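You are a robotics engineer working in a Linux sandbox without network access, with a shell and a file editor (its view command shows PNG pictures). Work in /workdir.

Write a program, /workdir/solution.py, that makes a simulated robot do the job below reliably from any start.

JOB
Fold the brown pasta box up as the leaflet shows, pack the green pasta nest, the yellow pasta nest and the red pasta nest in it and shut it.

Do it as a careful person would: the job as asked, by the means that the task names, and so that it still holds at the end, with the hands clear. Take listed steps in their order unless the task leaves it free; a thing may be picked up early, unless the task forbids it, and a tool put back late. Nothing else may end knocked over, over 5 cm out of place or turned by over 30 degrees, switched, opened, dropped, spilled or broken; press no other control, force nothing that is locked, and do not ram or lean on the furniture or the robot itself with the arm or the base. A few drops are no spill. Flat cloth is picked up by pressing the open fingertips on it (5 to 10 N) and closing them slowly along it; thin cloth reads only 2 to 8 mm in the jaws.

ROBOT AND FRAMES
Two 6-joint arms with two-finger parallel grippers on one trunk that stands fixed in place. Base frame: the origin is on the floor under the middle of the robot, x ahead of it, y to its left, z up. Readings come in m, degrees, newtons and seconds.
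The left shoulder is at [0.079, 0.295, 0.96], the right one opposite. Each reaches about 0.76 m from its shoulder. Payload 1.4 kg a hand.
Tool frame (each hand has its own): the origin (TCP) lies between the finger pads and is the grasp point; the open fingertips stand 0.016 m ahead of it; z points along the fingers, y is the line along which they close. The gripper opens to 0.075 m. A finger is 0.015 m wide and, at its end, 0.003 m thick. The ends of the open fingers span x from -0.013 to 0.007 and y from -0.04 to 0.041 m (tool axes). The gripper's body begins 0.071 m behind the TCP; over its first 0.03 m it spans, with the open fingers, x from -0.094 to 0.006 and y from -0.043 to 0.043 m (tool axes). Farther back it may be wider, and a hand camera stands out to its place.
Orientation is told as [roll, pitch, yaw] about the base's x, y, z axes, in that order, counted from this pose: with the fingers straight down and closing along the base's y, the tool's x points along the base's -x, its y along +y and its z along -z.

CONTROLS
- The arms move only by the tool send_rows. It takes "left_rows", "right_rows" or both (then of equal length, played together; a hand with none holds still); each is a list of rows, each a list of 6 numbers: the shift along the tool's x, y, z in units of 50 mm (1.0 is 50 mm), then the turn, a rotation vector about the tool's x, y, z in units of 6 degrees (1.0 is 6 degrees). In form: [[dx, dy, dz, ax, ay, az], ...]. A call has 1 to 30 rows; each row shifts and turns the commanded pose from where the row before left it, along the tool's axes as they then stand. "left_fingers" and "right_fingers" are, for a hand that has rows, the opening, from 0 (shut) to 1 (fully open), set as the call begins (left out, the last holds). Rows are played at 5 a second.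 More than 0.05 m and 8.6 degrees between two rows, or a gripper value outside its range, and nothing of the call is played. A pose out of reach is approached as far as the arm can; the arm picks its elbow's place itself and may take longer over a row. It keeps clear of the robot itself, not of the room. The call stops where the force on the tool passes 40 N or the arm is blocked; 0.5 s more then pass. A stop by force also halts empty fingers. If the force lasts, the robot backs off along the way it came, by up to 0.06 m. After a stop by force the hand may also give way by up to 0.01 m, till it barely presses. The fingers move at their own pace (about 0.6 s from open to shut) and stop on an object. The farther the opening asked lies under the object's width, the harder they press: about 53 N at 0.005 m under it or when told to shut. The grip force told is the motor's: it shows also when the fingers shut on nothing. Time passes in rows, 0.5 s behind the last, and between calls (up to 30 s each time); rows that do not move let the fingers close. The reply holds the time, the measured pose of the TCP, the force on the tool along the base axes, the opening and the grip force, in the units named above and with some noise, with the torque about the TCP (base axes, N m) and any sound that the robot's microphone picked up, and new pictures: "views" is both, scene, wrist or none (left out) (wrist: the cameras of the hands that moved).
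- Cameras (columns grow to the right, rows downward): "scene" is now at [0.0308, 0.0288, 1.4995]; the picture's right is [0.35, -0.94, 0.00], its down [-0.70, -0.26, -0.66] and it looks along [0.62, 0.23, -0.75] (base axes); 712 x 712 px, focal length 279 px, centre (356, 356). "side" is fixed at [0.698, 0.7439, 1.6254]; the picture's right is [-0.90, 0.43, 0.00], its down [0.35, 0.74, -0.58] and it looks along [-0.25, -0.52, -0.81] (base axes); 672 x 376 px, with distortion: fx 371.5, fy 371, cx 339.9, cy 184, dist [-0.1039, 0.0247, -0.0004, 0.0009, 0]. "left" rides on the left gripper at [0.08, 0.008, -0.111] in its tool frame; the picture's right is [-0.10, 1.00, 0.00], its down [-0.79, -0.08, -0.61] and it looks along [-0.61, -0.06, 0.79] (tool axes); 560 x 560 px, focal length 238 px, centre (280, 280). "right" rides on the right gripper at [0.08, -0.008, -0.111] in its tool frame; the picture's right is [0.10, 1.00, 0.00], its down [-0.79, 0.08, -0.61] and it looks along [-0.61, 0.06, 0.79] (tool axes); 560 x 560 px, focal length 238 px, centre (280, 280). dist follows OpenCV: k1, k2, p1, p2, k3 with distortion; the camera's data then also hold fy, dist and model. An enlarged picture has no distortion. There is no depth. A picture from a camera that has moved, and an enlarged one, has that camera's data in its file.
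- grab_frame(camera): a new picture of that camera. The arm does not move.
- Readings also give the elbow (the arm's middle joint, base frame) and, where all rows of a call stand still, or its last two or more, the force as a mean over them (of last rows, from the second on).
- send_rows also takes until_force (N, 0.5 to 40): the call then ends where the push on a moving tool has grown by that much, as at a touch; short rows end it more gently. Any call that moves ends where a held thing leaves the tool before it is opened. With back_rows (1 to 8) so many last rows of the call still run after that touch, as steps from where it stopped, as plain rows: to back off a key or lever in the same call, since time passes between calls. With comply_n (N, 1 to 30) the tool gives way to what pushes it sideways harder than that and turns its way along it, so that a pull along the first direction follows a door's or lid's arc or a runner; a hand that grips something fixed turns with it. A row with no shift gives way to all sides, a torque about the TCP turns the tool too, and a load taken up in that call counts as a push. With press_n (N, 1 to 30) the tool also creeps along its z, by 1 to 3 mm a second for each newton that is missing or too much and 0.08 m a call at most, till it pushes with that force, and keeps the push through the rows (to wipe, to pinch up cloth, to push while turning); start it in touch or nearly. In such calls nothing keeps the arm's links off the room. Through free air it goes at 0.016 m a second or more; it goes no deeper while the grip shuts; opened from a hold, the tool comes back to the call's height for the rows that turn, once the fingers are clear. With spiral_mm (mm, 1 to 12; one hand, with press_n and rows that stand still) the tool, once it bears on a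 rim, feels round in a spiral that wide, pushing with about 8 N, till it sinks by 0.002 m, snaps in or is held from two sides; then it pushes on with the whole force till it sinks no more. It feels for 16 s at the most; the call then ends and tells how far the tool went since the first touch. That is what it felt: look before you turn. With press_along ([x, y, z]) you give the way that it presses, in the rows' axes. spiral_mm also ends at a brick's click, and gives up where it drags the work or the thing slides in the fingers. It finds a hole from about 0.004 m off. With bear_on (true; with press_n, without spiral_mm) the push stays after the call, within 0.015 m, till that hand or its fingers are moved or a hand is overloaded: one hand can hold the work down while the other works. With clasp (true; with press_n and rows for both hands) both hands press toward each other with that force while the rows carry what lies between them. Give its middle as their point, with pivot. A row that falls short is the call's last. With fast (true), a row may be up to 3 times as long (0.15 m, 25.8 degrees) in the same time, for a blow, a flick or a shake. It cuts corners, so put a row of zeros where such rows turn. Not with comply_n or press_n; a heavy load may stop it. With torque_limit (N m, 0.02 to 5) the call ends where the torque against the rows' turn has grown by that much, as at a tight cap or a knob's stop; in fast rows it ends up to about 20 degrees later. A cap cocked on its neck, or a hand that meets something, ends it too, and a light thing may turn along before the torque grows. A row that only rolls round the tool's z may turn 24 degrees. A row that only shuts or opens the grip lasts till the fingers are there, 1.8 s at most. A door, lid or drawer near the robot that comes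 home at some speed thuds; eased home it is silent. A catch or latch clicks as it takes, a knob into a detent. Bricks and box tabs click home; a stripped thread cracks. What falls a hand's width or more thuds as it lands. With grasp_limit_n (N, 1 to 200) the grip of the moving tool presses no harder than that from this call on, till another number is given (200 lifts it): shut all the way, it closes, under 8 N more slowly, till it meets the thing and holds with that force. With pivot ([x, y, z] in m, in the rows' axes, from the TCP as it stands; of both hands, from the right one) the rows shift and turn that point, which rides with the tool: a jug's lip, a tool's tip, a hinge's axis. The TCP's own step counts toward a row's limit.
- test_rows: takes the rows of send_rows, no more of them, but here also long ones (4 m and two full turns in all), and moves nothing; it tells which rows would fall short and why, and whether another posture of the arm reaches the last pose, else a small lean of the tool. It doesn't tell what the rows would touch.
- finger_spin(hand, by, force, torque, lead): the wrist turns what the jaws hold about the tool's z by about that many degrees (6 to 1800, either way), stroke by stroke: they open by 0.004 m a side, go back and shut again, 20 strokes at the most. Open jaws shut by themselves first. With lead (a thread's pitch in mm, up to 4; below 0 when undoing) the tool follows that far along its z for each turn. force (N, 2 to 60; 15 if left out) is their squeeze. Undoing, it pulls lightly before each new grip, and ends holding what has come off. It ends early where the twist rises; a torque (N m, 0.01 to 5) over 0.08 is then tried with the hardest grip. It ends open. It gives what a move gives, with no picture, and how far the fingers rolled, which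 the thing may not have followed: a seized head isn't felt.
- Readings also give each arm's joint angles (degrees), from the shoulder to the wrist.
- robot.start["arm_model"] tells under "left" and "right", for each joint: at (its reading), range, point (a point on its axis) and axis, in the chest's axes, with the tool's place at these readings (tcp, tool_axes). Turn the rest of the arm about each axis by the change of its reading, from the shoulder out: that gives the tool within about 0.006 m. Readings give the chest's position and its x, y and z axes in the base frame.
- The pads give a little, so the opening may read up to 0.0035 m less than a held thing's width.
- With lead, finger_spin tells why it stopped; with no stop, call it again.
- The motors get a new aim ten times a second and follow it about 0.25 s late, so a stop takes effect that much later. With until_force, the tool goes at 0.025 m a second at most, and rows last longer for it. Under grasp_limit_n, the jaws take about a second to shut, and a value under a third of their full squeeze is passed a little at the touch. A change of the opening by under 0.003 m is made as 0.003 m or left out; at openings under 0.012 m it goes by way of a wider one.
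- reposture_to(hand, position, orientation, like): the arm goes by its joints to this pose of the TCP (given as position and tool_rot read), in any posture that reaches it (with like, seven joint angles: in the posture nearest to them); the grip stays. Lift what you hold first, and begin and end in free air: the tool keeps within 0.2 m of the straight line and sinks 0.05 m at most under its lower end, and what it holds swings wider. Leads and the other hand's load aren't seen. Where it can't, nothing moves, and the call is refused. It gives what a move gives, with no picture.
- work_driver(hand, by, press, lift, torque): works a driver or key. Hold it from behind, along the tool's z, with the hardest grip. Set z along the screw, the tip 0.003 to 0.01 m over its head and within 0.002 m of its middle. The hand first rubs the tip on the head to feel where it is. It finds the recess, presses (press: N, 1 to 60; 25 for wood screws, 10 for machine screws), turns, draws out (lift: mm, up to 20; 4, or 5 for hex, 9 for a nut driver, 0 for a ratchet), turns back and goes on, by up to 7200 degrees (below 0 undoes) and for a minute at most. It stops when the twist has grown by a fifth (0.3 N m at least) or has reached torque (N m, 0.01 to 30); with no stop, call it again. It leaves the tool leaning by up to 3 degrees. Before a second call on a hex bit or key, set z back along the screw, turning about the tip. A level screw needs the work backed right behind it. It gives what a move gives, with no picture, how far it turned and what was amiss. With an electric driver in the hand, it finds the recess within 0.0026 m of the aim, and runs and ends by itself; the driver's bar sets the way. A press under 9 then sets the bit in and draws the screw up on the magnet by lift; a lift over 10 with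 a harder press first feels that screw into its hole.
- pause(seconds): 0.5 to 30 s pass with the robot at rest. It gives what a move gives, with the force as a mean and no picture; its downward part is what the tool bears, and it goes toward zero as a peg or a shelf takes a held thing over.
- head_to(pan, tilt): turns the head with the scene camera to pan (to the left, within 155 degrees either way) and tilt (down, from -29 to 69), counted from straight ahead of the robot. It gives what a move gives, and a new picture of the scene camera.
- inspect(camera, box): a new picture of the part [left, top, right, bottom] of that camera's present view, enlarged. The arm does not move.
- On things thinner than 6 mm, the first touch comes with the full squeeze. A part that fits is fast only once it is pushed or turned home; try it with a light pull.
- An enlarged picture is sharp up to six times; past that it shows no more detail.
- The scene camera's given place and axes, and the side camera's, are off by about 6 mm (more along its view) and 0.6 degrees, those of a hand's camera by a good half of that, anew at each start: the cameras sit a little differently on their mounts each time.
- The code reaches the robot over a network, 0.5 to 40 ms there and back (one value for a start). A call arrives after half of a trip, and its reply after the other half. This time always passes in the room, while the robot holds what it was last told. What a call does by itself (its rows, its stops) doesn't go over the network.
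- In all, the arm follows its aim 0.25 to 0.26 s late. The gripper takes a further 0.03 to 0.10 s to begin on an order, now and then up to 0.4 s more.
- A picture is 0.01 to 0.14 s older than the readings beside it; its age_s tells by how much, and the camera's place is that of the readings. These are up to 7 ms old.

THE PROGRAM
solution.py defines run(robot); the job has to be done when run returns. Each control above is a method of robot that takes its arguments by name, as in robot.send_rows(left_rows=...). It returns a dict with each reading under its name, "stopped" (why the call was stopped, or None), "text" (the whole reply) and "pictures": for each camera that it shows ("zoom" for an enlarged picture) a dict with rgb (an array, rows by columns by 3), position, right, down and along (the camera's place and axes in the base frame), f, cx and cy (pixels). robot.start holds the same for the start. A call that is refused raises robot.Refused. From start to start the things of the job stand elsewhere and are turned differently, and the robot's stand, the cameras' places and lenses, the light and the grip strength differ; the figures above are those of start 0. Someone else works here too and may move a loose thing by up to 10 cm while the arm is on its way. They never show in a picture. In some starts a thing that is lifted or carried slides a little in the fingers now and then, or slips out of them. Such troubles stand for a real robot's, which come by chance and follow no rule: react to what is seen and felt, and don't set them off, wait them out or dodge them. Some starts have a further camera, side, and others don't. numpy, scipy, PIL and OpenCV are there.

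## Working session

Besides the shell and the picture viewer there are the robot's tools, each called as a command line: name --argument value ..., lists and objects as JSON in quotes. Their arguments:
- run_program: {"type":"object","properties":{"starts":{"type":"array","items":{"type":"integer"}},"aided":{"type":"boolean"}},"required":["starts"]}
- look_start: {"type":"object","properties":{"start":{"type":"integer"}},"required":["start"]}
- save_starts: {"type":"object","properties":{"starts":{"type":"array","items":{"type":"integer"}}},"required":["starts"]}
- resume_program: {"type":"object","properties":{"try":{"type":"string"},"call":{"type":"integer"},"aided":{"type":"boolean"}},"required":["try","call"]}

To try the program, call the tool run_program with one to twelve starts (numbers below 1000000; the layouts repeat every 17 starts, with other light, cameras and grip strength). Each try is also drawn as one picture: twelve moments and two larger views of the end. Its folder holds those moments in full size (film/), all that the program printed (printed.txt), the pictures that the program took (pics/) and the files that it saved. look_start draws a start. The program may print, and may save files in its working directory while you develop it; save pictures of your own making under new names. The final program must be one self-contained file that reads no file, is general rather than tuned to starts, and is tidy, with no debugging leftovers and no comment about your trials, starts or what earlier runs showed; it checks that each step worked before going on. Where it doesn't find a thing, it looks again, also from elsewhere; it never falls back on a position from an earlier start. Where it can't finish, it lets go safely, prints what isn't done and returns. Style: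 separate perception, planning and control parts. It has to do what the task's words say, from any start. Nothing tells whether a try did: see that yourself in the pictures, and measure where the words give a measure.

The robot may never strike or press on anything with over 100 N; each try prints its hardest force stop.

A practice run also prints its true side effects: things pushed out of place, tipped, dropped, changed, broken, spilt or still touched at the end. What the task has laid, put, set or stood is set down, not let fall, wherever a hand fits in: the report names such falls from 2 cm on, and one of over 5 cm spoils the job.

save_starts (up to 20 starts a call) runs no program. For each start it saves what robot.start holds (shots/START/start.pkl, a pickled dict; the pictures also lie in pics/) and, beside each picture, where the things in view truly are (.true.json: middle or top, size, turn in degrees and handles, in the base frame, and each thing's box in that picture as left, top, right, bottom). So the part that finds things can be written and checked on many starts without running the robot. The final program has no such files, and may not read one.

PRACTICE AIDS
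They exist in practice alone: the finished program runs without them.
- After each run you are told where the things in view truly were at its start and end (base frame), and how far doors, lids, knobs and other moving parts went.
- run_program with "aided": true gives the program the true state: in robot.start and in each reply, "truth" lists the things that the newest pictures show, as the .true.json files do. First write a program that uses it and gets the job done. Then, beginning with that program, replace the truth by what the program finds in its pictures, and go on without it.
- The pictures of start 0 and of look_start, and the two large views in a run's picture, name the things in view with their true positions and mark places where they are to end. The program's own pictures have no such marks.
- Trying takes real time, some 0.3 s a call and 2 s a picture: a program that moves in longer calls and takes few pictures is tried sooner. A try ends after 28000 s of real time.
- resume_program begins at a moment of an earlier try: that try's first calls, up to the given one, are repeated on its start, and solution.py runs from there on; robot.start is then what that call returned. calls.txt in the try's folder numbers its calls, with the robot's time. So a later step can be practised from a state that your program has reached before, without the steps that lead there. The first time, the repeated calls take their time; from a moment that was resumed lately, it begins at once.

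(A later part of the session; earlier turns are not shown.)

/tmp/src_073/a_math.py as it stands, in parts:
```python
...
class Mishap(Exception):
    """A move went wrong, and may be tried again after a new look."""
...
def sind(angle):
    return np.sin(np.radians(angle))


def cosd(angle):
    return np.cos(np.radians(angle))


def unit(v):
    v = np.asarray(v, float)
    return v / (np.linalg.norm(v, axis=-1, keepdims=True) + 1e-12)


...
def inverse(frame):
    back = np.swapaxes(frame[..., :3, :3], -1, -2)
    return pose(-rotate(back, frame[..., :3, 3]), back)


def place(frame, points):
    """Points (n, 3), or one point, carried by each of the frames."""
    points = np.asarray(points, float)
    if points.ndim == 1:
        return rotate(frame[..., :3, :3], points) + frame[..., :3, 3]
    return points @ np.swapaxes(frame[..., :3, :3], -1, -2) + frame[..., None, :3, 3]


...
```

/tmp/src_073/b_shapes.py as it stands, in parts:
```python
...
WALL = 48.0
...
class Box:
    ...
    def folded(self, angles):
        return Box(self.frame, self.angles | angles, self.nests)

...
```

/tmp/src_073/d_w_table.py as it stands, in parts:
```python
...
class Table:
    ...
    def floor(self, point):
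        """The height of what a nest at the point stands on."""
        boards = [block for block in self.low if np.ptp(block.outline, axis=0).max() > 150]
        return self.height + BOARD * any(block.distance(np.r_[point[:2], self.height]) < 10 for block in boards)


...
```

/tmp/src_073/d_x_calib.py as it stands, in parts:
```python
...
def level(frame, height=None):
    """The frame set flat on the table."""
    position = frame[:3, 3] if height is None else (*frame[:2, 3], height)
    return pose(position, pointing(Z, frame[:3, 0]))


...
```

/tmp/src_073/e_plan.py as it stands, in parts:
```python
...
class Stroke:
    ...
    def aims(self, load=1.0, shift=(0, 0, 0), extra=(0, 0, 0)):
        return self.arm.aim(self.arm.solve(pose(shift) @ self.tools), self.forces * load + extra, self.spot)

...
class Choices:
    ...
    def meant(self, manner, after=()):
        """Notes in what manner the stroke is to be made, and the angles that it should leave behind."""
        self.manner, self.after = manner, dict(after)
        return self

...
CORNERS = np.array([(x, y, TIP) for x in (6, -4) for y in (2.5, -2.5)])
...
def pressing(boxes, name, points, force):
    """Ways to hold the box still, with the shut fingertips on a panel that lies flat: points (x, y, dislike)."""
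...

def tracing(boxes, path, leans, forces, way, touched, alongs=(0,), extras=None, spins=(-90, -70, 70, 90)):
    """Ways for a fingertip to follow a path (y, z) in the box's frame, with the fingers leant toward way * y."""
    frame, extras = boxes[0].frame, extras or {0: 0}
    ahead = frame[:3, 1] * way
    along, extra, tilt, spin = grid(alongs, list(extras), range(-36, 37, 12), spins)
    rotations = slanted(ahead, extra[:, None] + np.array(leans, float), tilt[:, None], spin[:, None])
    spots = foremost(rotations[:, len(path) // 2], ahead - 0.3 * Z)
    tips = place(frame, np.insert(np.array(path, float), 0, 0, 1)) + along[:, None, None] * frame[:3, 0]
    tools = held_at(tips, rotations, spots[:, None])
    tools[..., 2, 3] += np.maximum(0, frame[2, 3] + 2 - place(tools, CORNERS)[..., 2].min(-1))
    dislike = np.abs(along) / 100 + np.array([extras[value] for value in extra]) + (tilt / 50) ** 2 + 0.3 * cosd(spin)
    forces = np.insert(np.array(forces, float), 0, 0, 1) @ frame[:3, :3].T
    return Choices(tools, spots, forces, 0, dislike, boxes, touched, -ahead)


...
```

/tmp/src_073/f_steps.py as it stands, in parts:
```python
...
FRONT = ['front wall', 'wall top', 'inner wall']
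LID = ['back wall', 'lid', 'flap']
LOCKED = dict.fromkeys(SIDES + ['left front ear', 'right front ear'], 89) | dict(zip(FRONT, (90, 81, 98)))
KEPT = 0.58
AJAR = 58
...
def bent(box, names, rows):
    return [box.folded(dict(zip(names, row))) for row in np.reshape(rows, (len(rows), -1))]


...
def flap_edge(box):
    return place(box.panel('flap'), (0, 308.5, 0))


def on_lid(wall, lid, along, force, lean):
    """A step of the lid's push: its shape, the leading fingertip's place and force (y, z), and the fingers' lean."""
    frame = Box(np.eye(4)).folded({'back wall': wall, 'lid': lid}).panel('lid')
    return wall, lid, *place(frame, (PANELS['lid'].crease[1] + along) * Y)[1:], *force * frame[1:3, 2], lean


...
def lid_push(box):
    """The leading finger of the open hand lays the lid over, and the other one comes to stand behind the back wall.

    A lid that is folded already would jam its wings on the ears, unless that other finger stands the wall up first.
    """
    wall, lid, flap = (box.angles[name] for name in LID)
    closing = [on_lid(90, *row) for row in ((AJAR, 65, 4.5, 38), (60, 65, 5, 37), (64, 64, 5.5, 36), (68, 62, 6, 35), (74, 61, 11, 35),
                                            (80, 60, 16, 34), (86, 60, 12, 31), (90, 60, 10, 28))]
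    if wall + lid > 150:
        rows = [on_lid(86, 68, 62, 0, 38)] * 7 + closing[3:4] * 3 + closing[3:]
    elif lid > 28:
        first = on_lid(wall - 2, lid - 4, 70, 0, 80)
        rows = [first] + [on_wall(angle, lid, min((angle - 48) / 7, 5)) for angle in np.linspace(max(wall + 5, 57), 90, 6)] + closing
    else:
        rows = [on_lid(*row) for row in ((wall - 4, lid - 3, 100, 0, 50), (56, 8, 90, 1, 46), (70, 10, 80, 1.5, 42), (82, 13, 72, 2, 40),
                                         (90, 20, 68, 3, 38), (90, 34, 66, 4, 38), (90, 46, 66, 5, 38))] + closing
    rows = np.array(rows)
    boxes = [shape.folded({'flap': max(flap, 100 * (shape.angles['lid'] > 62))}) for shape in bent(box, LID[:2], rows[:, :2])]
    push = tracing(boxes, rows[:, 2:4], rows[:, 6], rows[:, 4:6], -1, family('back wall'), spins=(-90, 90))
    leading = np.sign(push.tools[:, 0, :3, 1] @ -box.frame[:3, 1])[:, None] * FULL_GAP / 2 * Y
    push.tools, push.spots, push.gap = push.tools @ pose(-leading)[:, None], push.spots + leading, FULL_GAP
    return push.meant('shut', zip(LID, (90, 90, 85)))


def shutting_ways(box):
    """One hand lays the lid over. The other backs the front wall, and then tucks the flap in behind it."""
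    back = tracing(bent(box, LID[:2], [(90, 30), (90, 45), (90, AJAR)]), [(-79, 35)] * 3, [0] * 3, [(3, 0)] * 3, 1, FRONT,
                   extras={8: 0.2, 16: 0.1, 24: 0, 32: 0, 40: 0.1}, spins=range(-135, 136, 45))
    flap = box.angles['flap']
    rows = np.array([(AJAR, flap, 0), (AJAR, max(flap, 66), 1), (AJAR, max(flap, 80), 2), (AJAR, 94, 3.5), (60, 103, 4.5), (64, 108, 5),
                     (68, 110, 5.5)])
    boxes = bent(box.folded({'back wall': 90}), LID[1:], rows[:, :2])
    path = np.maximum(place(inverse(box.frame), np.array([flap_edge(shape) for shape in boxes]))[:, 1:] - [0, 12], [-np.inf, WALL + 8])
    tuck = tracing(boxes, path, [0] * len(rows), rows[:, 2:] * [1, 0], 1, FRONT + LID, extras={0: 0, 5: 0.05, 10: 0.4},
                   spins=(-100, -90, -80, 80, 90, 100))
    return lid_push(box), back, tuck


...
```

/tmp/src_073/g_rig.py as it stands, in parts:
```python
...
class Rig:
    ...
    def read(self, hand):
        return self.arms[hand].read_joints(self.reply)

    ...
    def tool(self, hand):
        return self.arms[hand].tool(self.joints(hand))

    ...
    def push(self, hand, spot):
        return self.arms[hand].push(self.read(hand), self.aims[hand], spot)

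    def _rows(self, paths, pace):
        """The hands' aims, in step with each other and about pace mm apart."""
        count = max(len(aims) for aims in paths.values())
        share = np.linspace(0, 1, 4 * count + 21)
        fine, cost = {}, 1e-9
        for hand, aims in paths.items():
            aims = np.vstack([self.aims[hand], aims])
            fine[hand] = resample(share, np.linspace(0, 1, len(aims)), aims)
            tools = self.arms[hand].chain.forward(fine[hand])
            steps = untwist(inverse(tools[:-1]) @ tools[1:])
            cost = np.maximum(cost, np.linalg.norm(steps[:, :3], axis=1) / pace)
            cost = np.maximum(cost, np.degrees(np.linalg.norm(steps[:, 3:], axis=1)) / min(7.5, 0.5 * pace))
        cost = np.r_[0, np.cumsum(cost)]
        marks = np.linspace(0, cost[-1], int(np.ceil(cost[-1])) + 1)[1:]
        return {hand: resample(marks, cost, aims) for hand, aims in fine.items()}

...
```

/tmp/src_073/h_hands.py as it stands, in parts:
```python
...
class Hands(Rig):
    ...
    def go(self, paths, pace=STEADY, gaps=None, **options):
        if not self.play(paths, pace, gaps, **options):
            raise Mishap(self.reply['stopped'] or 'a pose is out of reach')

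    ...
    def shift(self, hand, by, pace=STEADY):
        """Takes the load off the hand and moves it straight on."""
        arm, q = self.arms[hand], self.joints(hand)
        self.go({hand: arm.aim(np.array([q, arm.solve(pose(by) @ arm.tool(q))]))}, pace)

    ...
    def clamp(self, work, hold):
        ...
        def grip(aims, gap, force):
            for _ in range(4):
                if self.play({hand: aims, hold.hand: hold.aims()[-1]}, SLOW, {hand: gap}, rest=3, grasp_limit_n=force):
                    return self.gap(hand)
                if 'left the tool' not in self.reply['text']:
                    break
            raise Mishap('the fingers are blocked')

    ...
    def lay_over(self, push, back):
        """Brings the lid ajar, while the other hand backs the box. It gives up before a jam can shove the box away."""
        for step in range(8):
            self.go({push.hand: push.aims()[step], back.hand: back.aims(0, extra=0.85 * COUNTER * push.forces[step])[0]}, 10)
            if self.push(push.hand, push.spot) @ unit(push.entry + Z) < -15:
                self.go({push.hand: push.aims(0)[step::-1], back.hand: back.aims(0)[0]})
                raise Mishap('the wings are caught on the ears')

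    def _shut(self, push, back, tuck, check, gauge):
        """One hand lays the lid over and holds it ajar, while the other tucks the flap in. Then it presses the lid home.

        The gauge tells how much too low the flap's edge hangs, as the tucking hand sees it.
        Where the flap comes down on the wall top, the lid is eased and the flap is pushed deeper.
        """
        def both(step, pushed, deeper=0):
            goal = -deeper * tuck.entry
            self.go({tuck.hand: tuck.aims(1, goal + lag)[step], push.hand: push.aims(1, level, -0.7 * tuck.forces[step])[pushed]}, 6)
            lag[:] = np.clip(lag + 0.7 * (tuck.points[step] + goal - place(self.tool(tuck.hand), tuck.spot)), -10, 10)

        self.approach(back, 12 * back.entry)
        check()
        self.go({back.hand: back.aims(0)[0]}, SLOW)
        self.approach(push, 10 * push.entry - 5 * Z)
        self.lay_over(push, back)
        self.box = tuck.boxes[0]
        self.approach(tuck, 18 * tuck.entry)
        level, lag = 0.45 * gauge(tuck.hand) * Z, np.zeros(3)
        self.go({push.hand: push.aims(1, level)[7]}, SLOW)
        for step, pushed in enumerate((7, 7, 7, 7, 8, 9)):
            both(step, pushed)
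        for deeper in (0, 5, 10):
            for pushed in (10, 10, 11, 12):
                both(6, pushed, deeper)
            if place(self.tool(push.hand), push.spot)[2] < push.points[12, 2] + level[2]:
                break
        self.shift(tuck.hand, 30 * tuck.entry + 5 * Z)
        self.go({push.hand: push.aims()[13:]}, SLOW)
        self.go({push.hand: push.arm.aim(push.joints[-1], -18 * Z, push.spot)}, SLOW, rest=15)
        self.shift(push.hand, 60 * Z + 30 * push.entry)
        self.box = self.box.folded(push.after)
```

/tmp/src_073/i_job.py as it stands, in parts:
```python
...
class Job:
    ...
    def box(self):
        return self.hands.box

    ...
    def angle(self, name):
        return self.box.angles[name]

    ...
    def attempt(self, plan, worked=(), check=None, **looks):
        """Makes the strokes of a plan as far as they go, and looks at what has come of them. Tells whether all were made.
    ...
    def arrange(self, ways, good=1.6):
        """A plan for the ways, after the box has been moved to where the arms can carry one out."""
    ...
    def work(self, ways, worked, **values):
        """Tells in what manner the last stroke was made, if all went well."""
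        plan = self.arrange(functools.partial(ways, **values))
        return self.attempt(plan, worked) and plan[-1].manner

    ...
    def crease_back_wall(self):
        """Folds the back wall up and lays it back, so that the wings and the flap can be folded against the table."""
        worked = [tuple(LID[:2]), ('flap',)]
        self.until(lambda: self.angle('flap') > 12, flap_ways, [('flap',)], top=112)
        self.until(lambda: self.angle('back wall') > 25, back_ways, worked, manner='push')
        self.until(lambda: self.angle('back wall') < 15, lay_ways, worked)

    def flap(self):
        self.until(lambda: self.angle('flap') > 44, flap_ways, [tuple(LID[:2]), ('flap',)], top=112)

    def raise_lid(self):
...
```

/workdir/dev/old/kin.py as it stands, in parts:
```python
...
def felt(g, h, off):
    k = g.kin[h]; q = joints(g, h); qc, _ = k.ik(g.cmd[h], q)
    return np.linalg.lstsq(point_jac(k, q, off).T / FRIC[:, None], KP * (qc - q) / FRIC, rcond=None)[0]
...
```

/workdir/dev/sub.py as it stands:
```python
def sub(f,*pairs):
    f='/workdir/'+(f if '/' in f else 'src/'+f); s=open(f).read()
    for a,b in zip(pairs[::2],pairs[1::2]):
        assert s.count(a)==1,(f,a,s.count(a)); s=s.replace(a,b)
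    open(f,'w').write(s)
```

```bash
cd /workdir; sed -n '/== 16/,$p' runs/073_start31/log.txt | cut -c1-170 | head -120; ls runs/073_start31/ck | sort -n | tail -8 | tr '\n' ' '; echo; for s in 26 38 34 33 1 5 8; do echo -n "$s: "; awk '/== 16/{print last; exit} /(LOOK|NESTS) #/{last=$2}' runs/073_start$s/log.txt; done
```

```text
== 16 shutting the lid t=1273 mem=447
  PLAN lug:l0.0 z(16,0,-99)x(-10,0,-2) 459,124 35
     lug
    check 0.31/0.37
     . 581 l 4,-72,-1 F0,1,-0 R3 g44 || 
     . 582 l 5,-75,-3 F-0,0,1 R8 g9 || I=99 B=42 @459,164,50
     . 583 l 6,-75,-3 F-0,0,1 R9 g9 || @460,128,35
     . 584 l 6,-75,-3 F-1,0,1 R1 g44 || I=98
     . 585 l -0,-71,31 F-1,1,5 R3 g44 || 
  LOOK #589 t=1296 q=0.39 l8/0.33 r17/0.35 @461,128,35 err 0.5,-0.1,0.5 [] cpu 2: L=89 R=89 lf=89 rf=89 lb=90 rb=90 F=89 T=79 I=99 B=42 D=6 P=50 lw=92 rw=90 stale lf rf F
  PLAN shut:l0.6 z(-0,-77,-64)x(-10,-0,0) hold:r0.4 z(41,59,-70)x(-9,3,-3) hold:r0.4 z(41,8,-91)x(-9,-1,-4)
     shut
    check 0.37/0.39
     . 592 r -1,-83,32 F2,2,-2 R11 || D=6
     . 594 l -2,197,94 F0,-17,-8 R3 g75 | r -1,-82,32 F2,2,-1 R9 || 
     . 595 l -2,197,94 F0,-17,-8 R3 g75 | r -1,-82,32 F2,2,-2 R7 || 
  MISHAP the wings are caught on the ears
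  withdraw
     . 596 l -3,219,136 F-0,3,2 R2 g75 || 
     . 597 r -10,-103,74 F1,0,1 R5 || 
  LOOK #601 t=1318 q=0.39 l6/0.31 r17/0.36 @461,128,35 err 0.7,-0.2,0.6 [P=-3] cpu 3: L=89 R=89 lf=89 rf=89 lb=90 rb=90 F=89 T=79 I=99 B=42 D=6 P=50 lw=92 rw=90 stale lf 
  PLAN lug:l0.1 z(16,0,-99)x(-10,0,-2) 461,128 20
     lug
    check 0.36/0.39
     . 604 l 4,-72,-1 F0,1,-0 R6 g44 || 
     . 605 l 4,-74,-4 F-0,1,2 R7 g9 || I=100 B=41 @462,129,35 tilt1
     . 606 l 1,-75,-5 F-1,1,4 R11 g9 || @460,133,22
     . 607 l 2,-75,-6 F-1,1,4 R2 g44 || I=98
     . 608 l -6,-73,28 F-0,1,5 R6 g44 || 
  LOOK #612 t=1354 q=0.38 l8/0.37 r18/0.31 @460,133,22 err 0.3,-0.3,-0.2 [T=-4] cpu 2: L=89 R=89 lf=89 rf=89 lb=90 rb=90 F=89 T=81 I=101 B=41 D=6 P=50 lw=92 rw=90 stale l
  PLAN shut:l0.9 z(59,-62,-52)x(-8,-5,-4) hold:r0.2 z(21,63,-75)x(-10,1,-2) hold:r0.3 z(41,8,-91)x(-9,-1,-4)
     shut
    check 0.36/0.38
     . 615 r 1,-82,37 F1,2,-3 R3 || 
     . 617 l -2,194,90 F6,-8,-3 R3 g75 | r 0,-82,37 F1,2,-3 R3 || 
     . 618 l 1,144,121 F2,-4,-3 R4 g75 | r 2,-80,38 F1,2,-2 R8 || B=57 D=7
     . 619 l 0,109,126 F3,-6,-5 R2 g75 | r 1,-78,35 F1,1,-1 R3 || B=71 D=9 @460,132,22
     . 620 l -2,77,123 F1,-3,-2 R4 g75 | r 1,-78,35 F1,1,-1 R2 || B=84 D=11
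     . 621 l -3,56,114 F3,-8,-6 R4 g75 | r -1,-79,32 F0,1,0 R6 || B=90 D=18
     . 622 l -4,40,104 F-0,-2,-3 R4 g75 | r -2,-79,32 F0,2,-0 R9 || D=33
     . 623 l -3,31,96 F4,-10,-10 R4 g75 | r -3,-79,32 F-0,1,0 R9 || D=45
     . 624 l -3,23,85 F5,-9,-11 R6 g75 | r -2,-79,33 F-0,1,0 R7 || D=57
    lid plan -84,115 seen -87,109 true -86,112 q=0.36
     . 627 l -4,23,85 F1,-3,-5 R5 g75 || D=58
     . 628 r -9,-88,95 F-2,0,3 R9 | l -4,24,84 F2,-4,-6 R1 g75 || P=52
     . 629 r -10,-86,89 F-2,2,1 R4 | l -5,23,84 F-1,-1,-2 R5 g75 || P=60
     . 630 r -9,-77,80 F-0,4,-0 R13 | l -4,24,85 F3,-8,-8 R4 g75 || D=57 P=81
     . 631 r -10,-63,72 F-2,4,2 R9 | l -4,24,85 F2,-7,-6 R4 g75 || D=56 P=104
     . 632 r -9,-63,68 F0,6,-0 R15 | l -4,24,83 F4,-12,-11 R11 g75 || B=89 D=60 P=106
     . 633 r -10,-68,58 F0,9,-2 R11 | l -4,23,78 F5,-13,-13 R14 g75 || B=87 D=67 P=99
     . 634 r -9,-72,52 F0,11,-2 R12 | l -4,22,75 F4,-12,-12 R19 g75 || B=86 D=71 P=95 @461,133,21
     . 635 r -9,-72,52 F-1,10,-1 R14 | l -4,22,75 F4,-11,-12 R17 g75 || D=72
     . 636 r -9,-71,52 F-2,11,-1 R11 | l -3,18,68 F-0,-5,-10 R10 g75 || lb=89 rb=89 D=80 P=92 lw=91
     . 637 r -9,-71,52 F-3,11,0 R10 | l -4,17,66 F6,-16,-28 R30 g75 || F=89 @461,134,21
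     . 638 r -9,-70,52 F-2,10,-1 R16 | l -4,16,67 F-1,-6,-4 R5 g75 || F=90 @456,141,21
     . 639 r -9,-69,53 F-2,10,-1 R13 | l -4,16,67 F-0,-6,-4 R5 g75 || @455,141,21
     . 640 r -9,-70,52 F-2,10,-1 R13 | l -3,15,68 F8,-20,-23 R31 g75 || F=89 @456,141,21
   STOP 641 stopped in row 5 (left hand): the force on the tool passed its limit at 45 N (the readings
     . 641 r -9,-68,53 F0,0,0 R4 | l -5,15,66 F0,0,0 R8 g75 || @461,138,20
  MISHAP stopped in row 5 (left hand): the force on the tool passed its limit at 45 N (the readings are from after the stop); the commanded pose is now the measured one
  withdraw
     . 642 l -27,26,102 F-7,13,15 R4 g75 || D=81 @460,140,20
     . 643 r -19,-70,100 F-1,-2,4 R2 || D=78 P=89 @456,145,20
  resync ['1.5,1.7,-1.3,0.4,2.1,1.0', '0.5,2.4,0.4,-0.7,-0.6,-0.1'] > ['0.1,-0.0,0.0,0.0,0.5,0.2', '0.2,0.2,-0.1,-0.1,-0.0,0.0'] set() 1.5s
  LOOK #649 t=1414 q=0.43 l8/0.32 r18/0.09 @457,144,20 err 0.4,-0.5,-0.2 [lb=-3 P=-11 lw=3] cpu 3: L=89 R=89 lf=89 rf=89 lb=89 rb=89 F=89 T=81 I=98 B=86 D=78 P=89 lw=91 r
  PLAN shut:l0.1 z(0,-62,-79)x(-10,-0,0) hold:r0.1 z(21,52,-83)x(-10,1,-2) hold:r0.3 z(41,8,-91)x(-9,-1,-4)
     shut
    check 0.42/0.43
     . 652 r 2,-78,37 F1,1,-1 R11 || 
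     . 654 l 1,51,107 F-0,-17,-23 R29 g75 | r 3,-78,26 F0,10,-0 R11 || lb=101 rb=101 F=90 B=66 D=60 rw=88 @465,117,22
     . 655 l 1,50,107 F-0,-15,-21 R25 g75 | r 3,-78,26 F0,9,-0 R11 || lb=105 rb=105 B=67
  MISHAP the wings are caught on the ears
  withdraw
     . 656 l 3,48,150 F-1,1,1 R4 g75 || T=82 B=62 D=54 P=55 lw=87 rw=87 @455,139,19
     . 657 r -3,-94,78 F-1,-2,3 R2 || rb=90 @455,140,19
  LOOK #661 t=1436 q=0.39 l14/0.18 r16/0.19 @456,138,19 err 0.2,-2.2,0.5 [lb=-4 rb=-3 B=-4 D=3 P=9 rw=-3] cpu 3: L=89 R=89 lf=90 rf=89 lb=91 rb=90 F=91 T=82 I=97 B=51 D=4
  PLAN shut:l0.8 z(41,-90,-16)x(-9,-4,-1) hold:r0.1 z(21,52,-83)x(-10,1,-2) hold:r0.3 z(41,8,-91)x(-9,-1,-4)
     shut
    check 0.29/0.39
     . 664 r 1,-81,37 F-0,0,-1 R9 || lb=91 B=51 D=48
     . 666 l -3,104,105 F-0,5,2 R5 g75 | r 1,-80,37 F-0,0,-1 R6 || 
     . 667 l -2,86,113 F1,-1,1 R2 g75 | r -2,-79,34 F-0,-0,0 R4 || B=59 D=47 @456,138,19
     . 668 l -2,71,113 F-1,4,0 R4 g75 | r -3,-78,32 F-1,-1,2 R7 || B=67
     . 669 l -3,59,113 F-2,2,0 R6 g75 | r -4,-79,33 F-1,0,2 R10 || B=72 tilt1
     . 670 l -1,48,109 F-1,-2,0 R4 g75 | r -3,-78,36 F-0,2,0 R7 || B=80 @456,138,20
     . 671 l -1,35,106 F-0,-2,1 R4 g75 | r -2,-79,35 F-0,3,-0 R5 || B=87 tilt1
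     . 672 l -1,25,99 F-0,-3,0 R6 g75 | r -2,-79,35 F-0,3,-0 R3 || B=90
     . 673 l -3,22,82 F-1,2,-0 R3 g75 | r -2,-79,35 F-0,1,-0 R4 || B=85 D=67
    lid plan -80,105 seen -83,97 true -82,98 q=0.33
     . 676 l -4,22,82 F-1,3,2 R3 g75 || B=84
     . 677 r -9,-84,90 F-0,0,-1 R7 | l -4,22,83 F-1,3,1 R2 g75 || D=66 P=56
     . 678 r -9,-82,89 F1,2,-2 R10 | l -4,22,84 F-1,2,2 R2 g75 || P=59
     . 679 r -9,-75,79 F0,3,-1 R4 | l -4,22,84 F-1,2,2 R3 g75 || P=76
     . 680 r -9,-64,73 F-0,4,-1 R8 | l -3,21,85 F-0,-1,0 R4 g75 || lb=89 rb=89 P=94 @455,138,20
     . 681 r -8,-57,68 F1,5,-2 R8 | l -4,20,85 F-0,-2,-1 R4 g75 || D=67 P=106 @455,137,19
     . 682 r -9,-61,60 F3,6,-6 R5 | l -4,18,81 F-0,-4,-2 R5 g75 || D=70 P=102 @455,139,19
     . 683 r -9,-66,50 F1,6,-3 R11 | l -2,18,75 F1,-9,-7 R6 g75 || I=97 B=85 D=74 P=98 @454,142,19
     . 684 r -9,-66,50 F1,6,-2 R12 | l -3,17,75 F1,-8,-7 R7 g75 || 
     . 685 r -10,-68,51 F1,6,-2 R13 | l -2,15,69 F1,-10,-13 R12 g75 || B=86 D=79 P=96 @454,143,19
     . 686 r -10,-68,50 F0,7,-1 R14 | l -1,13,64 F1,-9,-19 R24 g75 || D=83 P=92
     . 687 r -6,-90,52 F-0,-1,3 R2 || B=87 D=92 P=88 lw=88 @452,137,20
     . 688 l -6,18,49 F4,-4,-17 R13 g75 || lb=91 rb=91 B=91 @453,137,20
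     . 689 l -6,16,50 F3,-2,-24 R25 g75 || 
     . 690 l -3,46,109 F-1,2,3 R4 g75 || lb=90 rb=90 B=88 D=95 P=85
  LOOK #694 t=1491 q=0.48 l9/0.46 r19/0.35 @453,137,20 err -0.5,0.1,0.2 [lb=-3 T=-7 rw=-4] cpu 3: L=90 R=90 lf=89 rf=89 lb=90 rb=90 F=90 T=82 I=98 B=88 D=95 P=71 lw=88 rw
DONE t=1491 cpu=311 mem=447
576.pkl 578.pkl 589.pkl 601.pkl 612.pkl 649.pkl 661.pkl 694.pkl 
26: #513
38: #530
34: #573
33: #506
1: #548
5: #487
8: #475
```

```bash
cd /workdir; sed -n '/== 16/,$p' runs/073_start26/log.txt | cut -c1-170 | head -70; echo; sed -n '/== 16/,$p' runs/073_start38/log.txt | cut -c1-170 | head -50; cat dev/xs.py; cat dev/dry.py | head -60
```

```text
== 16 shutting the lid t=1100 mem=446
  PLAN shut:l0.5 z(0,-77,-64)x(-10,-0,0) hold:r0.7 z(59,43,-69)x(-6,8,0) hold:r0.6 z(41,0,-91)x(-9,-2,-4)
     shut
    check 0.35/0.38
     . 516 r 1,-78,37 F2,-0,-1 R12 || 
     . 519 l 1,189,102 F-2,-12,-6 R2 g75 | r 1,-78,37 F2,-0,-1 R5 || @501,28,45
     . 520 l -0,145,123 F-1,-2,-2 R2 g75 | r 2,-78,38 F1,0,-0 R7 || B=57 D=8
     . 521 l 0,106,131 F-1,-3,-2 R4 g75 | r 1,-77,36 F-0,0,1 R8 || B=72 D=10
     . 522 l 1,77,127 F-1,-5,-4 R5 g75 | r 2,-77,36 F0,1,0 R4 || B=84 D=12
     . 523 l 1,54,118 F-1,-4,-3 R6 g75 | r 3,-78,39 F1,1,-0 R6 || B=91 D=20
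     . 524 l 1,40,109 F-1,-3,-4 R6 g75 | r 3,-78,39 F2,2,-0 R7 || D=32
     . 525 l 1,28,101 F-1,-3,-5 R6 g75 | r 3,-78,39 F2,2,-0 R7 || D=44
     . 526 l 1,19,88 F-0,-1,-3 R5 g75 | r 3,-77,35 F-1,0,1 R11 || D=56
    lid plan -84,114 seen -86,114 true -84,115 q=0.39
     . 529 l 1,20,88 F0,-0,-3 R4 g75 || D=57
     . 530 r -7,-86,97 F1,-0,1 R2 | l 1,20,88 F0,-0,-3 R4 g75 || 
     . 531 r -7,-83,89 F-0,2,0 R12 | l 3,21,87 F-1,-2,-4 R3 g75 || B=90 P=64
     . 532 r -7,-76,80 F0,3,1 R9 | l 3,21,87 F-1,-4,-5 R4 g75 || P=80
     . 533 r -6,-66,74 F0,4,0 R10 | l 2,21,88 F-0,-6,-5 R6 g75 || B=91 D=56 P=99
     . 534 r -7,-63,68 F-1,5,0 R11 | l 1,22,85 F-1,-8,-8 R9 g75 || B=88 D=62 P=101 @500,28,44
     . 535 r -7,-68,61 F1,7,-3 R8 | l 1,20,81 F-1,-9,-9 R12 g75 || B=87 D=66 P=96
     . 536 r -7,-71,52 F1,10,-2 R12 | l 1,20,77 F-1,-10,-10 R11 g75 || lb=89 rb=89 B=85 D=72 P=91 @499,28,44
     . 537 r -8,-72,52 F2,11,-2 R14 | l 1,20,77 F-1,-10,-10 R13 g75 || P=90
     . 538 r -6,-70,53 F3,12,-3 R14 | l 2,17,70 F-1,-11,-16 R19 g75 || B=86 D=78 P=87 rw=91 @498,29,44
     . 539 r -5,-70,53 F3,12,-4 R13 | l 2,17,67 F-2,-13,-25 R32 g75 || F=89 P=88
     . 540 r -5,-70,54 F3,12,-4 R12 | l 0,17,69 F0,-6,-4 R6 g75 || F=90 P=87 @496,32,44
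     . 541 r -5,-70,54 F3,12,-5 R13 | l 1,18,69 F-0,-6,-4 R7 g75 || 
     . 542 r -4,-70,54 F3,12,-6 R11 | l 2,17,70 F-2,-14,-18 R25 g75 || F=89
     . 543 r -4,-71,53 F3,12,-7 R14 | l 1,17,67 F-3,-16,-28 R37 g75 || T=82 I=97
     . 544 r -4,-70,54 F3,13,-7 R17 | l 1,18,69 F-0,-6,-5 R3 g75 || T=83 I=96
     . 545 r -5,-71,54 F4,13,-8 R17 | l 0,18,69 F-0,-7,-5 R5 g75 || @496,33,44
     . 546 r -5,-71,54 F3,13,-7 R14 | l 1,17,69 F-2,-14,-18 R27 g75 || rw=90
   STOP 547 stopped in row 4 (left hand): the force on the tool passed its limit at 41 N (the readings
     . 547 r -6,-73,53 F0,0,0 R3 | l -1,18,66 F0,0,0 R10 g75 || D=79 P=77 @496,31,45
  MISHAP stopped in row 4 (left hand): the force on the tool passed its limit at 41 N (the readings are from after the stop); the commanded pose is now the measured one
  withdraw
     . 548 l -1,27,107 F2,7,10 R5 g75 || P=74 @491,37,45
     . 549 r -17,-75,99 F-2,-3,4 R3 || B=80 D=60 P=54 lw=89 @483,44,45
  resync ['2.1,-1.2,-0.0,-0.7,2.4,2.8', '-1.0,3.7,-1.8,2.1,-0.7,-1.9'] > ['0.0,-0.2,0.1,-0.4,0.4,0.5', '0.0,0.3,-0.3,0.5,-0.1,-0.3'] set() 1.5s
  LOOK #555 t=1165 q=0.38 l24/0.22 r4/0.14 @482,46,45 err -0.3,2.0,0.2 [lb=5 B=-3 D=4] cpu 3: L=89 R=90 lf=89 rf=89 lb=89 rb=89 F=88 T=79 I=101 B=51 D=46 P=54 lw=89 rw=90
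  PLAN shut:l0.7 z(-41,-90,-16)x(-9,4,1) hold:r0.6 z(59,52,-62)x(-8,4,-5) hold:r0.3 z(41,8,-91)x(-9,-1,-4)
     shut
    check 0.24/0.38
     . 558 r -2,-77,33 F2,0,-0 R8 || B=51 D=46 @484,44,44
     . 560 l -2,113,104 F-1,-3,0 R3 g75 | r -2,-77,33 F2,0,-0 R6 || 
     . 561 l -1,90,111 F-1,-3,0 R3 g75 | r -2,-77,33 F-1,1,-0 R8 || B=59
     . 562 l 0,76,111 F-2,-3,-0 R3 g75 | r -2,-77,33 F-2,1,1 R11 || B=65 @484,45,44
     . 563 l -1,63,111 F-2,-3,-0 R3 g75 | r -1,-77,36 F-1,1,1 R8 || F=90 B=72 @484,46,44
     . 564 l 0,50,108 F-1,-4,-1 R4 g75 | r -2,-78,35 F-0,2,1 R3 || B=80 @484,46,45
     . 565 l -1,37,105 F-1,-3,-0 R4 g75 | r -1,-77,35 F-0,2,1 R9 || B=87 @484,46,44
     . 566 l -1,28,100 F-1,-5,-0 R7 g75 | r -0,-77,36 F-0,3,1 R6 || lb=90 rb=90 B=90 D=47 @485,45,44
     . 567 l -1,23,82 F-0,2,-2 R5 g75 | r -0,-77,35 F-1,1,1 R9 || B=86 D=67 @484,46,44
    lid plan -83,112 seen -88,97 true -85,96 q=0.42
     . 570 l -1,24,83 F0,2,-1 R3 g75 || F=89 B=85 D=66
     . 571 r -12,-84,93 F0,-0,2 R7 | l -1,25,83 F0,2,-1 R2 g75 || 
     . 572 r -11,-79,88 F0,1,1 R9 | l 0,23,85 F0,0,-1 R3 g75 || B=84 D=68 P=59
     . 573 r -11,-73,79 F0,2,2 R6 | l 0,23,86 F0,-0,-1 R3 g75 || lb=89 rb=89 P=74
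     . 574 r -11,-65,73 F1,2,2 R8 | l -0,22,86 F-0,-2,-1 R3 g75 || D=67 P=90 @484,47,44
     . 575 r -11,-61,69 F1,3,-0 R5 | l -0,21,85 F-0,-5,-2 R7 g75 || D=68 P=98
     . 576 r -11,-59,58 F0,4,-1 R5 | l -0,20,80 F0,-5,-2 R9 g75 || D=71 P=103
     . 577 r -11,-61,55 F1,4,-3 R4 | l -1,20,79 F-1,-4,-4 R7 g75 || B=85 D=72 P=101
     . 578 r -11,-61,53 F1,5,-3 R5 | l -0,20,78 F-1,-4,-4 R7 g75 || D=73 P=100
     . 579 r -11,-64,50 F1,5,-1 R5 | l 0,18,70 F-1,-7,-10 R11 g75 || B=86 D=78 P=97 @483,48,44
     . 580 r -11,-66,49 F-0,6,1 R8 | l 1,16,63 F-1,-5,-15 R16 g75 || D=84 P=92 @482,49,44
     . 581 r -10,-96,56 F0,0,-1 R11 || lb=90 rb=90 B=88 D=94 P=85
     . 582 l 3,14,50 F-3,-1,-13 R11 g75 || lb=91 rb=91 F=90 T=85 B=90 D=92 P=87
     . 583 l 2,14,50 F-3,1,-21 R20 g75 || B=91
     . 584 l 2,43,110 F0,1,1 R5 g75 || lb=90 rb=90 B=88 D=94 P=84
  LOOK #588 t=1218 q=0.40 l2/0.34 r7/0.39 @482,50,44 err -0.2,0.5,0.1 [lb=6 B=12 D=-12] cpu 4: L=90 R=90 lf=89 rf=89 lb=90 rb=90 F=89 T=78 I=97 B=88 D=94 P=85 lw=87 rw=90
DONE t=1218 cpu=200 mem=446

== 16 shutting the lid t=1181 mem=453
  PLAN lug:l0.4 z(0,-0,-100)x(-0,10,0) 490,88 43
     lug
    check 0.26/0.38
     . 533 l -93,32,-5 F1,-1,2 R8 g44 || 
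     . 534 l -94,28,-3 F0,-0,-1 R7 g2 || @532,90,58
     . 535 l -93,30,-2 F-1,1,-0 R9 g2 || @497,90,43
     . 536 l -95,33,-5 F-1,0,3 R1 g44 || 
     . 537 l -95,35,29 F-0,0,7 R2 g44 || 
  LOOK #541 t=1201 q=0.38 l3/0.34 r9/0.37 @496,90,43 err -0.3,0.4,-0.1 [] cpu 2: L=90 R=89 lf=89 rf=89 lb=95 rb=90 F=88 T=81 I=98 B=43 D=8 P=51 lw=93 rw=92 stale L lf rf 
  PLAN shut:l0.0 z(0,-77,-64)x(-10,-0,0) hold:r0.8 z(59,43,-69)x(-6,8,0) hold:r0.6 z(59,7,-81)x(-8,1,-6)
     shut
    check 0.31/0.38
     . 544 r -5,-77,31 F-1,-1,0 R10 || @497,91,43
     . 546 l -2,185,100 F2,3,2 R4 g75 | r -5,-77,31 F-1,-1,0 R8 || rw=91
     . 547 l 1,143,123 F-0,-5,-2 R3 g75 | r -0,-77,34 F-2,-1,1 R9 || B=56 D=9 @496,91,43
     . 548 l -0,105,128 F-0,0,-0 R4 g75 | r 0,-77,35 F-1,-0,1 R3 || B=71 D=11
     . 549 l -1,77,122 F-0,-1,-1 R4 g75 | r 0,-77,34 F-1,-0,1 R5 || B=83 D=13
     . 550 l -0,51,115 F0,-2,-2 R6 g75 | r -2,-77,32 F-2,0,2 R8 || B=91 D=21 @495,92,43
     . 551 l -1,38,104 F1,0,-1 R4 g75 | r -0,-77,35 F-1,1,1 R9 || rb=91 D=35 @496,91,43
     . 552 l -1,28,95 F1,-1,-2 R6 g75 | r -1,-77,34 F-1,1,1 R5 || D=46
     . 553 l -2,18,85 F1,2,-1 R5 g75 | r -2,-78,32 F-2,0,1 R9 || D=58 @496,92,43
    lid plan -84,114 seen -84,106 true -84,109 q=0.34
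     . 556 l -1,19,85 F1,3,0 R1 g75 || B=90 D=59
     . 557 r -3,-84,98 F-0,0,2 R10 | l -1,19,85 F1,4,1 R1 g75 || 
     . 558 r -2,-83,95 F2,2,-1 R7 | l 1,20,84 F0,0,-2 R1 g75 || rb=90 P=57
     . 559 r -3,-73,81 F-0,2,1 R7 | l -1,19,84 F1,3,1 R2 g75 || P=80
     . 560 r -3,-64,75 F-1,3,3 R7 | l -3,19,84 F1,2,1 R3 g75 || P=95 @496,93,43
     . 561 r -2,-59,74 F1,4,0 R4 | l -2,18,85 F1,-3,-2 R6 g75 || D=58 P=104 @497,93,43
     . 562 r -2,-62,64 F2,5,-1 R5 | l -2,18,80 F0,-2,-2 R10 g75 || B=88 D=66 P=99
     . 563 r -1,-66,55 F1,7,0 R10 | l -3,17,76 F1,-3,-3 R12 g75 || B=86 D=72 P=94
     . 564 r -2,-66,52 F-1,6,2 R12 | l -2,17,74 F1,-3,-3 R10 g75 || lb=89 rb=89 B=85 D=74 @496,93,43
     . 565 r -2,-67,51 F-3,7,5 R12 | l -1,16,74 F-0,-12,-14 R25 g75 || P=93
     . 566 r -2,-65,53 F-2,7,6 R9 | l -2,13,61 F0,-5,-14 R17 g75 || B=87 D=85 P=91 @492,96,42
     . 567 r -2,-94,58 F-1,-0,1 R3 || rb=90 D=92 P=88
     . 568 l -1,11,48 F0,0,-10 R14 g75 || lb=91 rb=91 B=91
     . 569 l -1,10,49 F0,0,-19 R22 g75 || 
     . 570 l -0,42,105 F-0,4,3 R4 g75 || lb=90 rb=90 B=88 D=95 P=85 @493,95,42
  LOOK #574 t=1256 q=0.42 l2/0.41 r8/0.38 @493,94,42 err -0.6,-0.3,0.2 [lb=4] cpu 3: L=90 R=90 lf=89 rf=89 lb=90 rb=90 F=89 T=80 I=97 B=88 D=95 P=66 lw=92 rw=91 stale L l
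DONE t=1256 cpu=212 mem=453
def bench(j,off=(0,0,0),weak=0):
    """shut with a wrong box pose for the tucking hand on the first try"""
    old=Hands._shut; n=[0]
    def shut(s,push,back,tuck,**k):
        n[0]+=1
        if n[0]==1:
            d=s.box.frame[:3,:3]@np.array(off,float); tuck.tools=pose(d)@tuck.tools; tuck.points=tuck.points+d
            if weak: tuck.forces=tuck.forces*0.3
        return old(s,push,back,tuck,**k)
    Hands._shut=shut; j.shut()
"""Kinematic dry run: dry.py N... (layouts)"""
import os,sys,glob,pickle; os.makedirs(d:=f'/tmp/dry{sys.argv[1]}',exist_ok=True); os.chdir(d)
for f in sorted(glob.glob('/workdir/src/[a-y]_*.py'))+['/workdir/dev/harness.py']+os.environ.get('X','').split(): exec(compile(open(f).read(),f,'exec'))
L=pickle.load(open('/workdir/dev/layouts.pkl','rb'))
class Fake:
    Refused=KeyError
    def __init__(s,S): s.start=S; s.r=dict(S,stopped=None,text=''); s.a={h:Arm(S,h) for h in HANDS}; s.T={h:s.a[h].read_pose(S) for h in HANDS}
    def out(s,dt):
        s.r=dict(s.r,t=s.r['t']+dt)
        for h,T in s.T.items(): s.r[h+'_position']=T[:3,3]/1000; s.r[h+'_tool_rot']=Rotation.from_matrix(T[:3,:3]*[-1,1,-1]).as_euler('xyz',degrees=True)
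        return s.r
    def send_rows(s,**k):
        for h in HANDS:
            for r in k.get(h+'_rows',[]):
                assert np.linalg.norm(r[:3])<=1 and np.linalg.norm(r[3:])*6<8.6,r
                s.T[h]=s.T[h]@twist(np.array(r)*np.r_[[50]*3,[np.radians(6)]*3]); n=len(k[h+'_rows'])
            if h+'_fingers' in k: s.r[h+'_finger_gap']=max(k[h+'_fingers']*0.075,0.054*(k['grasp_limit_n']==6))
        return s.out(0.5+0.2*n)
    def pause(s,seconds): return s.out(seconds)
def prepare(j):
    h=j.hands; h.go({k:Arm.REST for k in HANDS},FAST); h.box,j.table,n=L[N]; h.planner=Planner(h.arms,j.table); j.loose={c:p-24*Z for c,p in n.items()}; j.mind_nests()
    for hand in HANDS:
        for q in h.planner.lookouts(hand,j.box,8,h.outline(other(hand))): h.travel(hand,q,FULL_GAP)
        h.park(Arm.REST)
Job.prepare=prepare; Job.check_box=lambda j:None; Job.gauge_flap=lambda j,h:0; Rig.resync=lambda s:None; Job.check_nest=lambda j,*a:np.zeros(3); Job.look_for_nests=lambda j:j.mind_nests()
Eyes.find_box=lambda e,box,*a:(box.folded({n:np.float64(v) for n,v in box.angles.items()}),0.4); Rig.push=lambda *a:np.zeros(3); checkpoint=lambda j:None
@wrap(Hands,'perform')
def _(s,old,plan,**k):
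    keep=Arm.STIFFNESS,Arm.GIVE; Arm.STIFFNESS=keep[0]*1e3; Arm.GIVE=keep[1]*0
    try: old()
    finally: Arm.STIFFNESS,Arm.GIVE=keep
    if plan[-1].manner=='roll': s.clicks=2
    if plan[0].manner=='carry' or plan[0].manner=='slide' and Dev.step>12:
        j=Dev.job; c=min(j.loose,key=lambda c:np.linalg.norm(j.loose[c]-plan[0].points[0])); p=plan[0].points[-1].copy(); p[2]=j.table.floor(p); j.loose[c]=p
        if in_box(s.box,p): del j.loose[c]; s.box=s.box.holding(s.box.nests|{c:place(inverse(s.box.frame),p)[:2]})
for N in map(int,sys.argv[1:]):
    _log=open(f'/tmp/dry{N}.txt','w'); Dev.step=Dev.calls=0; t=time.time(); develop(Fake(pickle.load(open(f'/workdir/shots/{N}/start.pkl','rb'))),**eval('dict(%s)'%os.environ.get('A','')))
    ls=open(f'/tmp/dry{N}.txt').read().split('\n'); step=''
    print(N,f'calls {Dev.calls} real {time.time()-t:.0f}',end=': ')
    for i,l in enumerate(ls):
        if l.startswith('=='): step=l.split(' t=')[0][3:]
        if 'MISHAP' in l or 'TROUBLE' in l or 'DONE' in l or 'withdraw' in l: print(f'[{step}]',l.strip(),end='; ')
        if 'CRASH' in l: print('\n'.join([x for x in ls[i:] if x.strip(' ^~')][-3:]))
    print(flush=True)
```

```bash
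cd /workdir; cat > /tmp/ed1.py <<'EOF'
exec(open('/workdir/dev/sub.py').read())
sub('e_plan.py',
'''def tracing(boxes, path, leans, forces, way, touched, alongs=(0,), extras=None, spins=(-90, -70, 70, 90)):
    """Ways for a fingertip to follow a path (y, z) in the box's frame, with the fingers leant toward way * y."""''',
'''def tracing(boxes, path, leans, forces, way, touched, alongs=(0,), extras=None, spins=(-90, -70, 70, 90), floor=2):
    """Ways for a fingertip to follow a path (y, z) in the box's frame, with the fingers leant toward way * y and above a floor."""''',
'frame[2, 3] + 2 - place(tools, CORNERS)','frame[2, 3] + floor - place(tools, CORNERS)')
sub('f_steps.py',
'''((AJAR, 65, 4.5, 38), (60, 65, 5, 37), (64, 64, 5.5, 36), (68, 62, 6, 35), (74, 61, 11, 35),
                                            (80, 60, 16, 34), (86, 60, 12, 31), (90, 60, 10, 28))]
    if wall + lid > 150:
        rows = [on_lid(86, 68, 62, 0, 38)] * 7 + closing[3:4] * 3 + closing[3:]
    elif lid > 28:''',
'''((AJAR, 65, 4.5, 38), (60, 65, 5, 37), (64, 64, 5.5, 36), (68, 62, 6, 35), (74, 61, 11, 35),
                                            (80, 60, 13, 34), (86, 60, 12, 31), (90, 60, 10, 28))]
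    if lid > 28:''',
'''    """One hand lays the lid over. The other backs the front wall, and then tucks the flap in behind it."""''',
'''    """One hand lays the lid over. The other backs the front wall, and then tucks the flap in behind it.

    Its fingers take the flap's edge upright, and lean more and more so that their thick part keeps off the lid.
    """''',
'''    rows = np.array([(AJAR, flap, 0), (AJAR, max(flap, 66), 1), (AJAR, max(flap, 80), 2), (AJAR, 94, 3.5), (60, 103, 4.5), (64, 108, 5),
                     (68, 110, 5.5)])
    boxes = bent(box.folded({'back wall': 90}), LID[1:], rows[:, :2])
    path = np.maximum(place(inverse(box.frame), np.array([flap_edge(shape) for shape in boxes]))[:, 1:] - [0, 12], [-np.inf, WALL + 8])
    tuck = tracing(boxes, path, [0] * len(rows), rows[:, 2:] * [1, 0], 1, FRONT + LID, extras={0: 0, 5: 0.05, 10: 0.4},
                   spins=(-100, -90, -80, 80, 90, 100))
    return lid_push(box), back, tuck
''',
'''    # lid, flap, the fingers' force and lean, and how far they reach past the flap's edge
    rows = np.array([(AJAR, flap, 0, 0, 12), (AJAR, max(flap, 66), 1, 0, 12), (AJAR, max(flap, 80), 2, 5, 12), (AJAR, 94, 3.5, 12, 11),
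                     (60, 102, 4.5, 18, 10), (64, 104, 5, 22, 8), (68, 104, 5, 24, 6)])
    boxes, leans = bent(box.folded({'back wall': 90}), LID[1:], rows[:, :2]), rows[:, 3]
    edges = place(inverse(box.frame), np.array([flap_edge(shape) for shape in boxes]))[:, 1:]
    tuck = tracing(boxes, edges + rows[:, 4:] * np.c_[sind(leans), -cosd(leans)], leans, rows[:, 2:3] * [1, 0], 1, FRONT + LID,
                   extras={-5: 0.6, 0: 0, 5: 0.1, 10: 0.5}, spins=(-100, -90, -80, 80, 90, 100), floor=WALL + 8)
    return lid_push(box), back, tuck


def pressing_home_ways(box):
    """A lid whose flap has gone in part way only needs a press."""
    spots = [(x, y, abs(x) / 100 + abs(y - 215) / 100) for x in (-30, 0, 30) for y in (195, 215, 235)]
    return None, pressing([box, box.folded(SHUT)], 'lid', spots, -14 * Z).meant('slide')
''',
"push.meant('shut', zip(LID, (90, 90, 85)))","push.meant('shut', SHUT)",
"KEPT = 0.58","SHUT = dict(zip(LID, (90, 90, 85)))\nKEPT = 0.58")
sub('g_rig.py',
'''    def _rows(self''','''    def felt(self, hand):
        return np.linalg.norm(self.reply[hand + '_contact_force'])

    def _rows(self''')
sub('h_hands.py',
"unit(push.entry + Z) < -15:","unit(push.entry + Z) < -15 and self.felt(push.hand) > 15:",
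'''as the tucking hand sees it.
        Where the flap comes down on the wall top, the lid is eased and the flap is pushed deeper.
        """
        def both(step, pushed, deeper=0):
            goal = -deeper * tuck.entry
            self.go({tuck.hand: tuck.aims(1, goal + lag)[step], push.hand: push.aims(1, level, -0.7 * tuck.forces[step])[pushed]}, 6)
            lag[:] = np.clip(lag + 0.7 * (tuck.points[step] + goal - place(self.tool(tuck.hand), tuck.spot)), -10, 10)

''','''as the tucking hand sees it.
        """
''',
'''        for step, pushed in enumerate((7, 7, 7, 7, 8, 9)):
            both(step, pushed)
        for deeper in (0, 5, 10):
            for pushed in (10, 10, 11, 12):
                both(6, pushed, deeper)
            if place(self.tool(push.hand), push.spot)[2] < push.points[12, 2] + level[2]:
                break
        self.shift(tuck.hand, 30 * tuck.entry + 5 * Z)
''','''        for step, pushed in zip((0, 1, 2, 3, 4, 5, 6, 6, 6, 6), (7, 7, 7, 7, 8, 9, 10, 10, 11, 12)):
            self.go({tuck.hand: tuck.aims(1, lag)[step], push.hand: push.aims(1, level, -0.7 * tuck.forces[step])[pushed]}, 6)
            lag = np.clip(lag + 0.7 * (tuck.points[step] - place(self.tool(tuck.hand), tuck.spot)), -10, 10)
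        self.shift(tuck.hand, 30 * tuck.entry + 5 * Z)
        if place(self.tool(push.hand), push.spot)[2] > push.points[12, 2] + level[2] + 2:
            raise Mishap('the flap has come down on the wall')
''')
sub('i_job.py',
'''        for _ in range(4):
            self.attempt(self.arrange(shutting_ways), [tuple(LID[:2]), ('flap',)], gauge=self.gauge_flap)
            if self.angle('back wall') + self.angle('lid') > 172:
''','''        worked = [tuple(LID[:2]), ('flap',)]
        for _ in range(7):
            if self.angle('back wall') + self.angle('lid') > 150:
                self.work(pressing_home_ways, worked)
            else:
                self.attempt(self.arrange(shutting_ways), worked, gauge=self.gauge_flap)
            if self.angle('back wall') + self.angle('lid') > 172:
''')
EOF
python /tmp/ed1.py; head -3 runs/073_start31/calls.txt | cut -c1-200; sed -n 612,613p runs/073_start31/calls.txt | cut -c1-200; cat dev/dall.sh; cat dev/ck.py
```

```text
1 3.2 s send_rows
2 4.3 s head_to
3 8.4 s inspect
612 1355.5 s inspect
613 1360.5 s send_rows
#!/bin/bash
# all layouts, dry, two at a time
cd /workdir; (python dev/dry.py 0 2 4 6 8 10 12 14 16 > /tmp/da.txt 2>&1 &  python dev/dry.py 1 3 5 7 9 11 13 15 > /tmp/db.txt 2>&1; wait); sort -n /tmp/da.txt /tmp/db.txt | cut -c1-200
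import os,glob,pickle,sys
os.chdir('/tmp/w')
for f in sorted(glob.glob('/workdir/src/[a-y]_*.py'))+['/workdir/dev/harness.py']: exec(compile(open(f).read(),f,'exec'))
def V(*a): return np.array(a,float)
def loadck(path):
    c=pickle.load(open(path,'rb')); arms={h:Arm(c['start'],h) for h in HANDS}
    for n,a in arms.items(): a.offsets,a.shift,a.mount=c['arms'][n]
    t=c['table']; table=make(Table,dict(height=t[0],top=make(Block,t[1]),tall=[make(Block,b) for b in t[2]],low=[make(Block,b) for b in t[3]]))
    pl=Planner(arms,table); pl.nests=[nest_block(p) for p in c["job"]["loose"].values()]; return pl,Box(*c['box']),c
```

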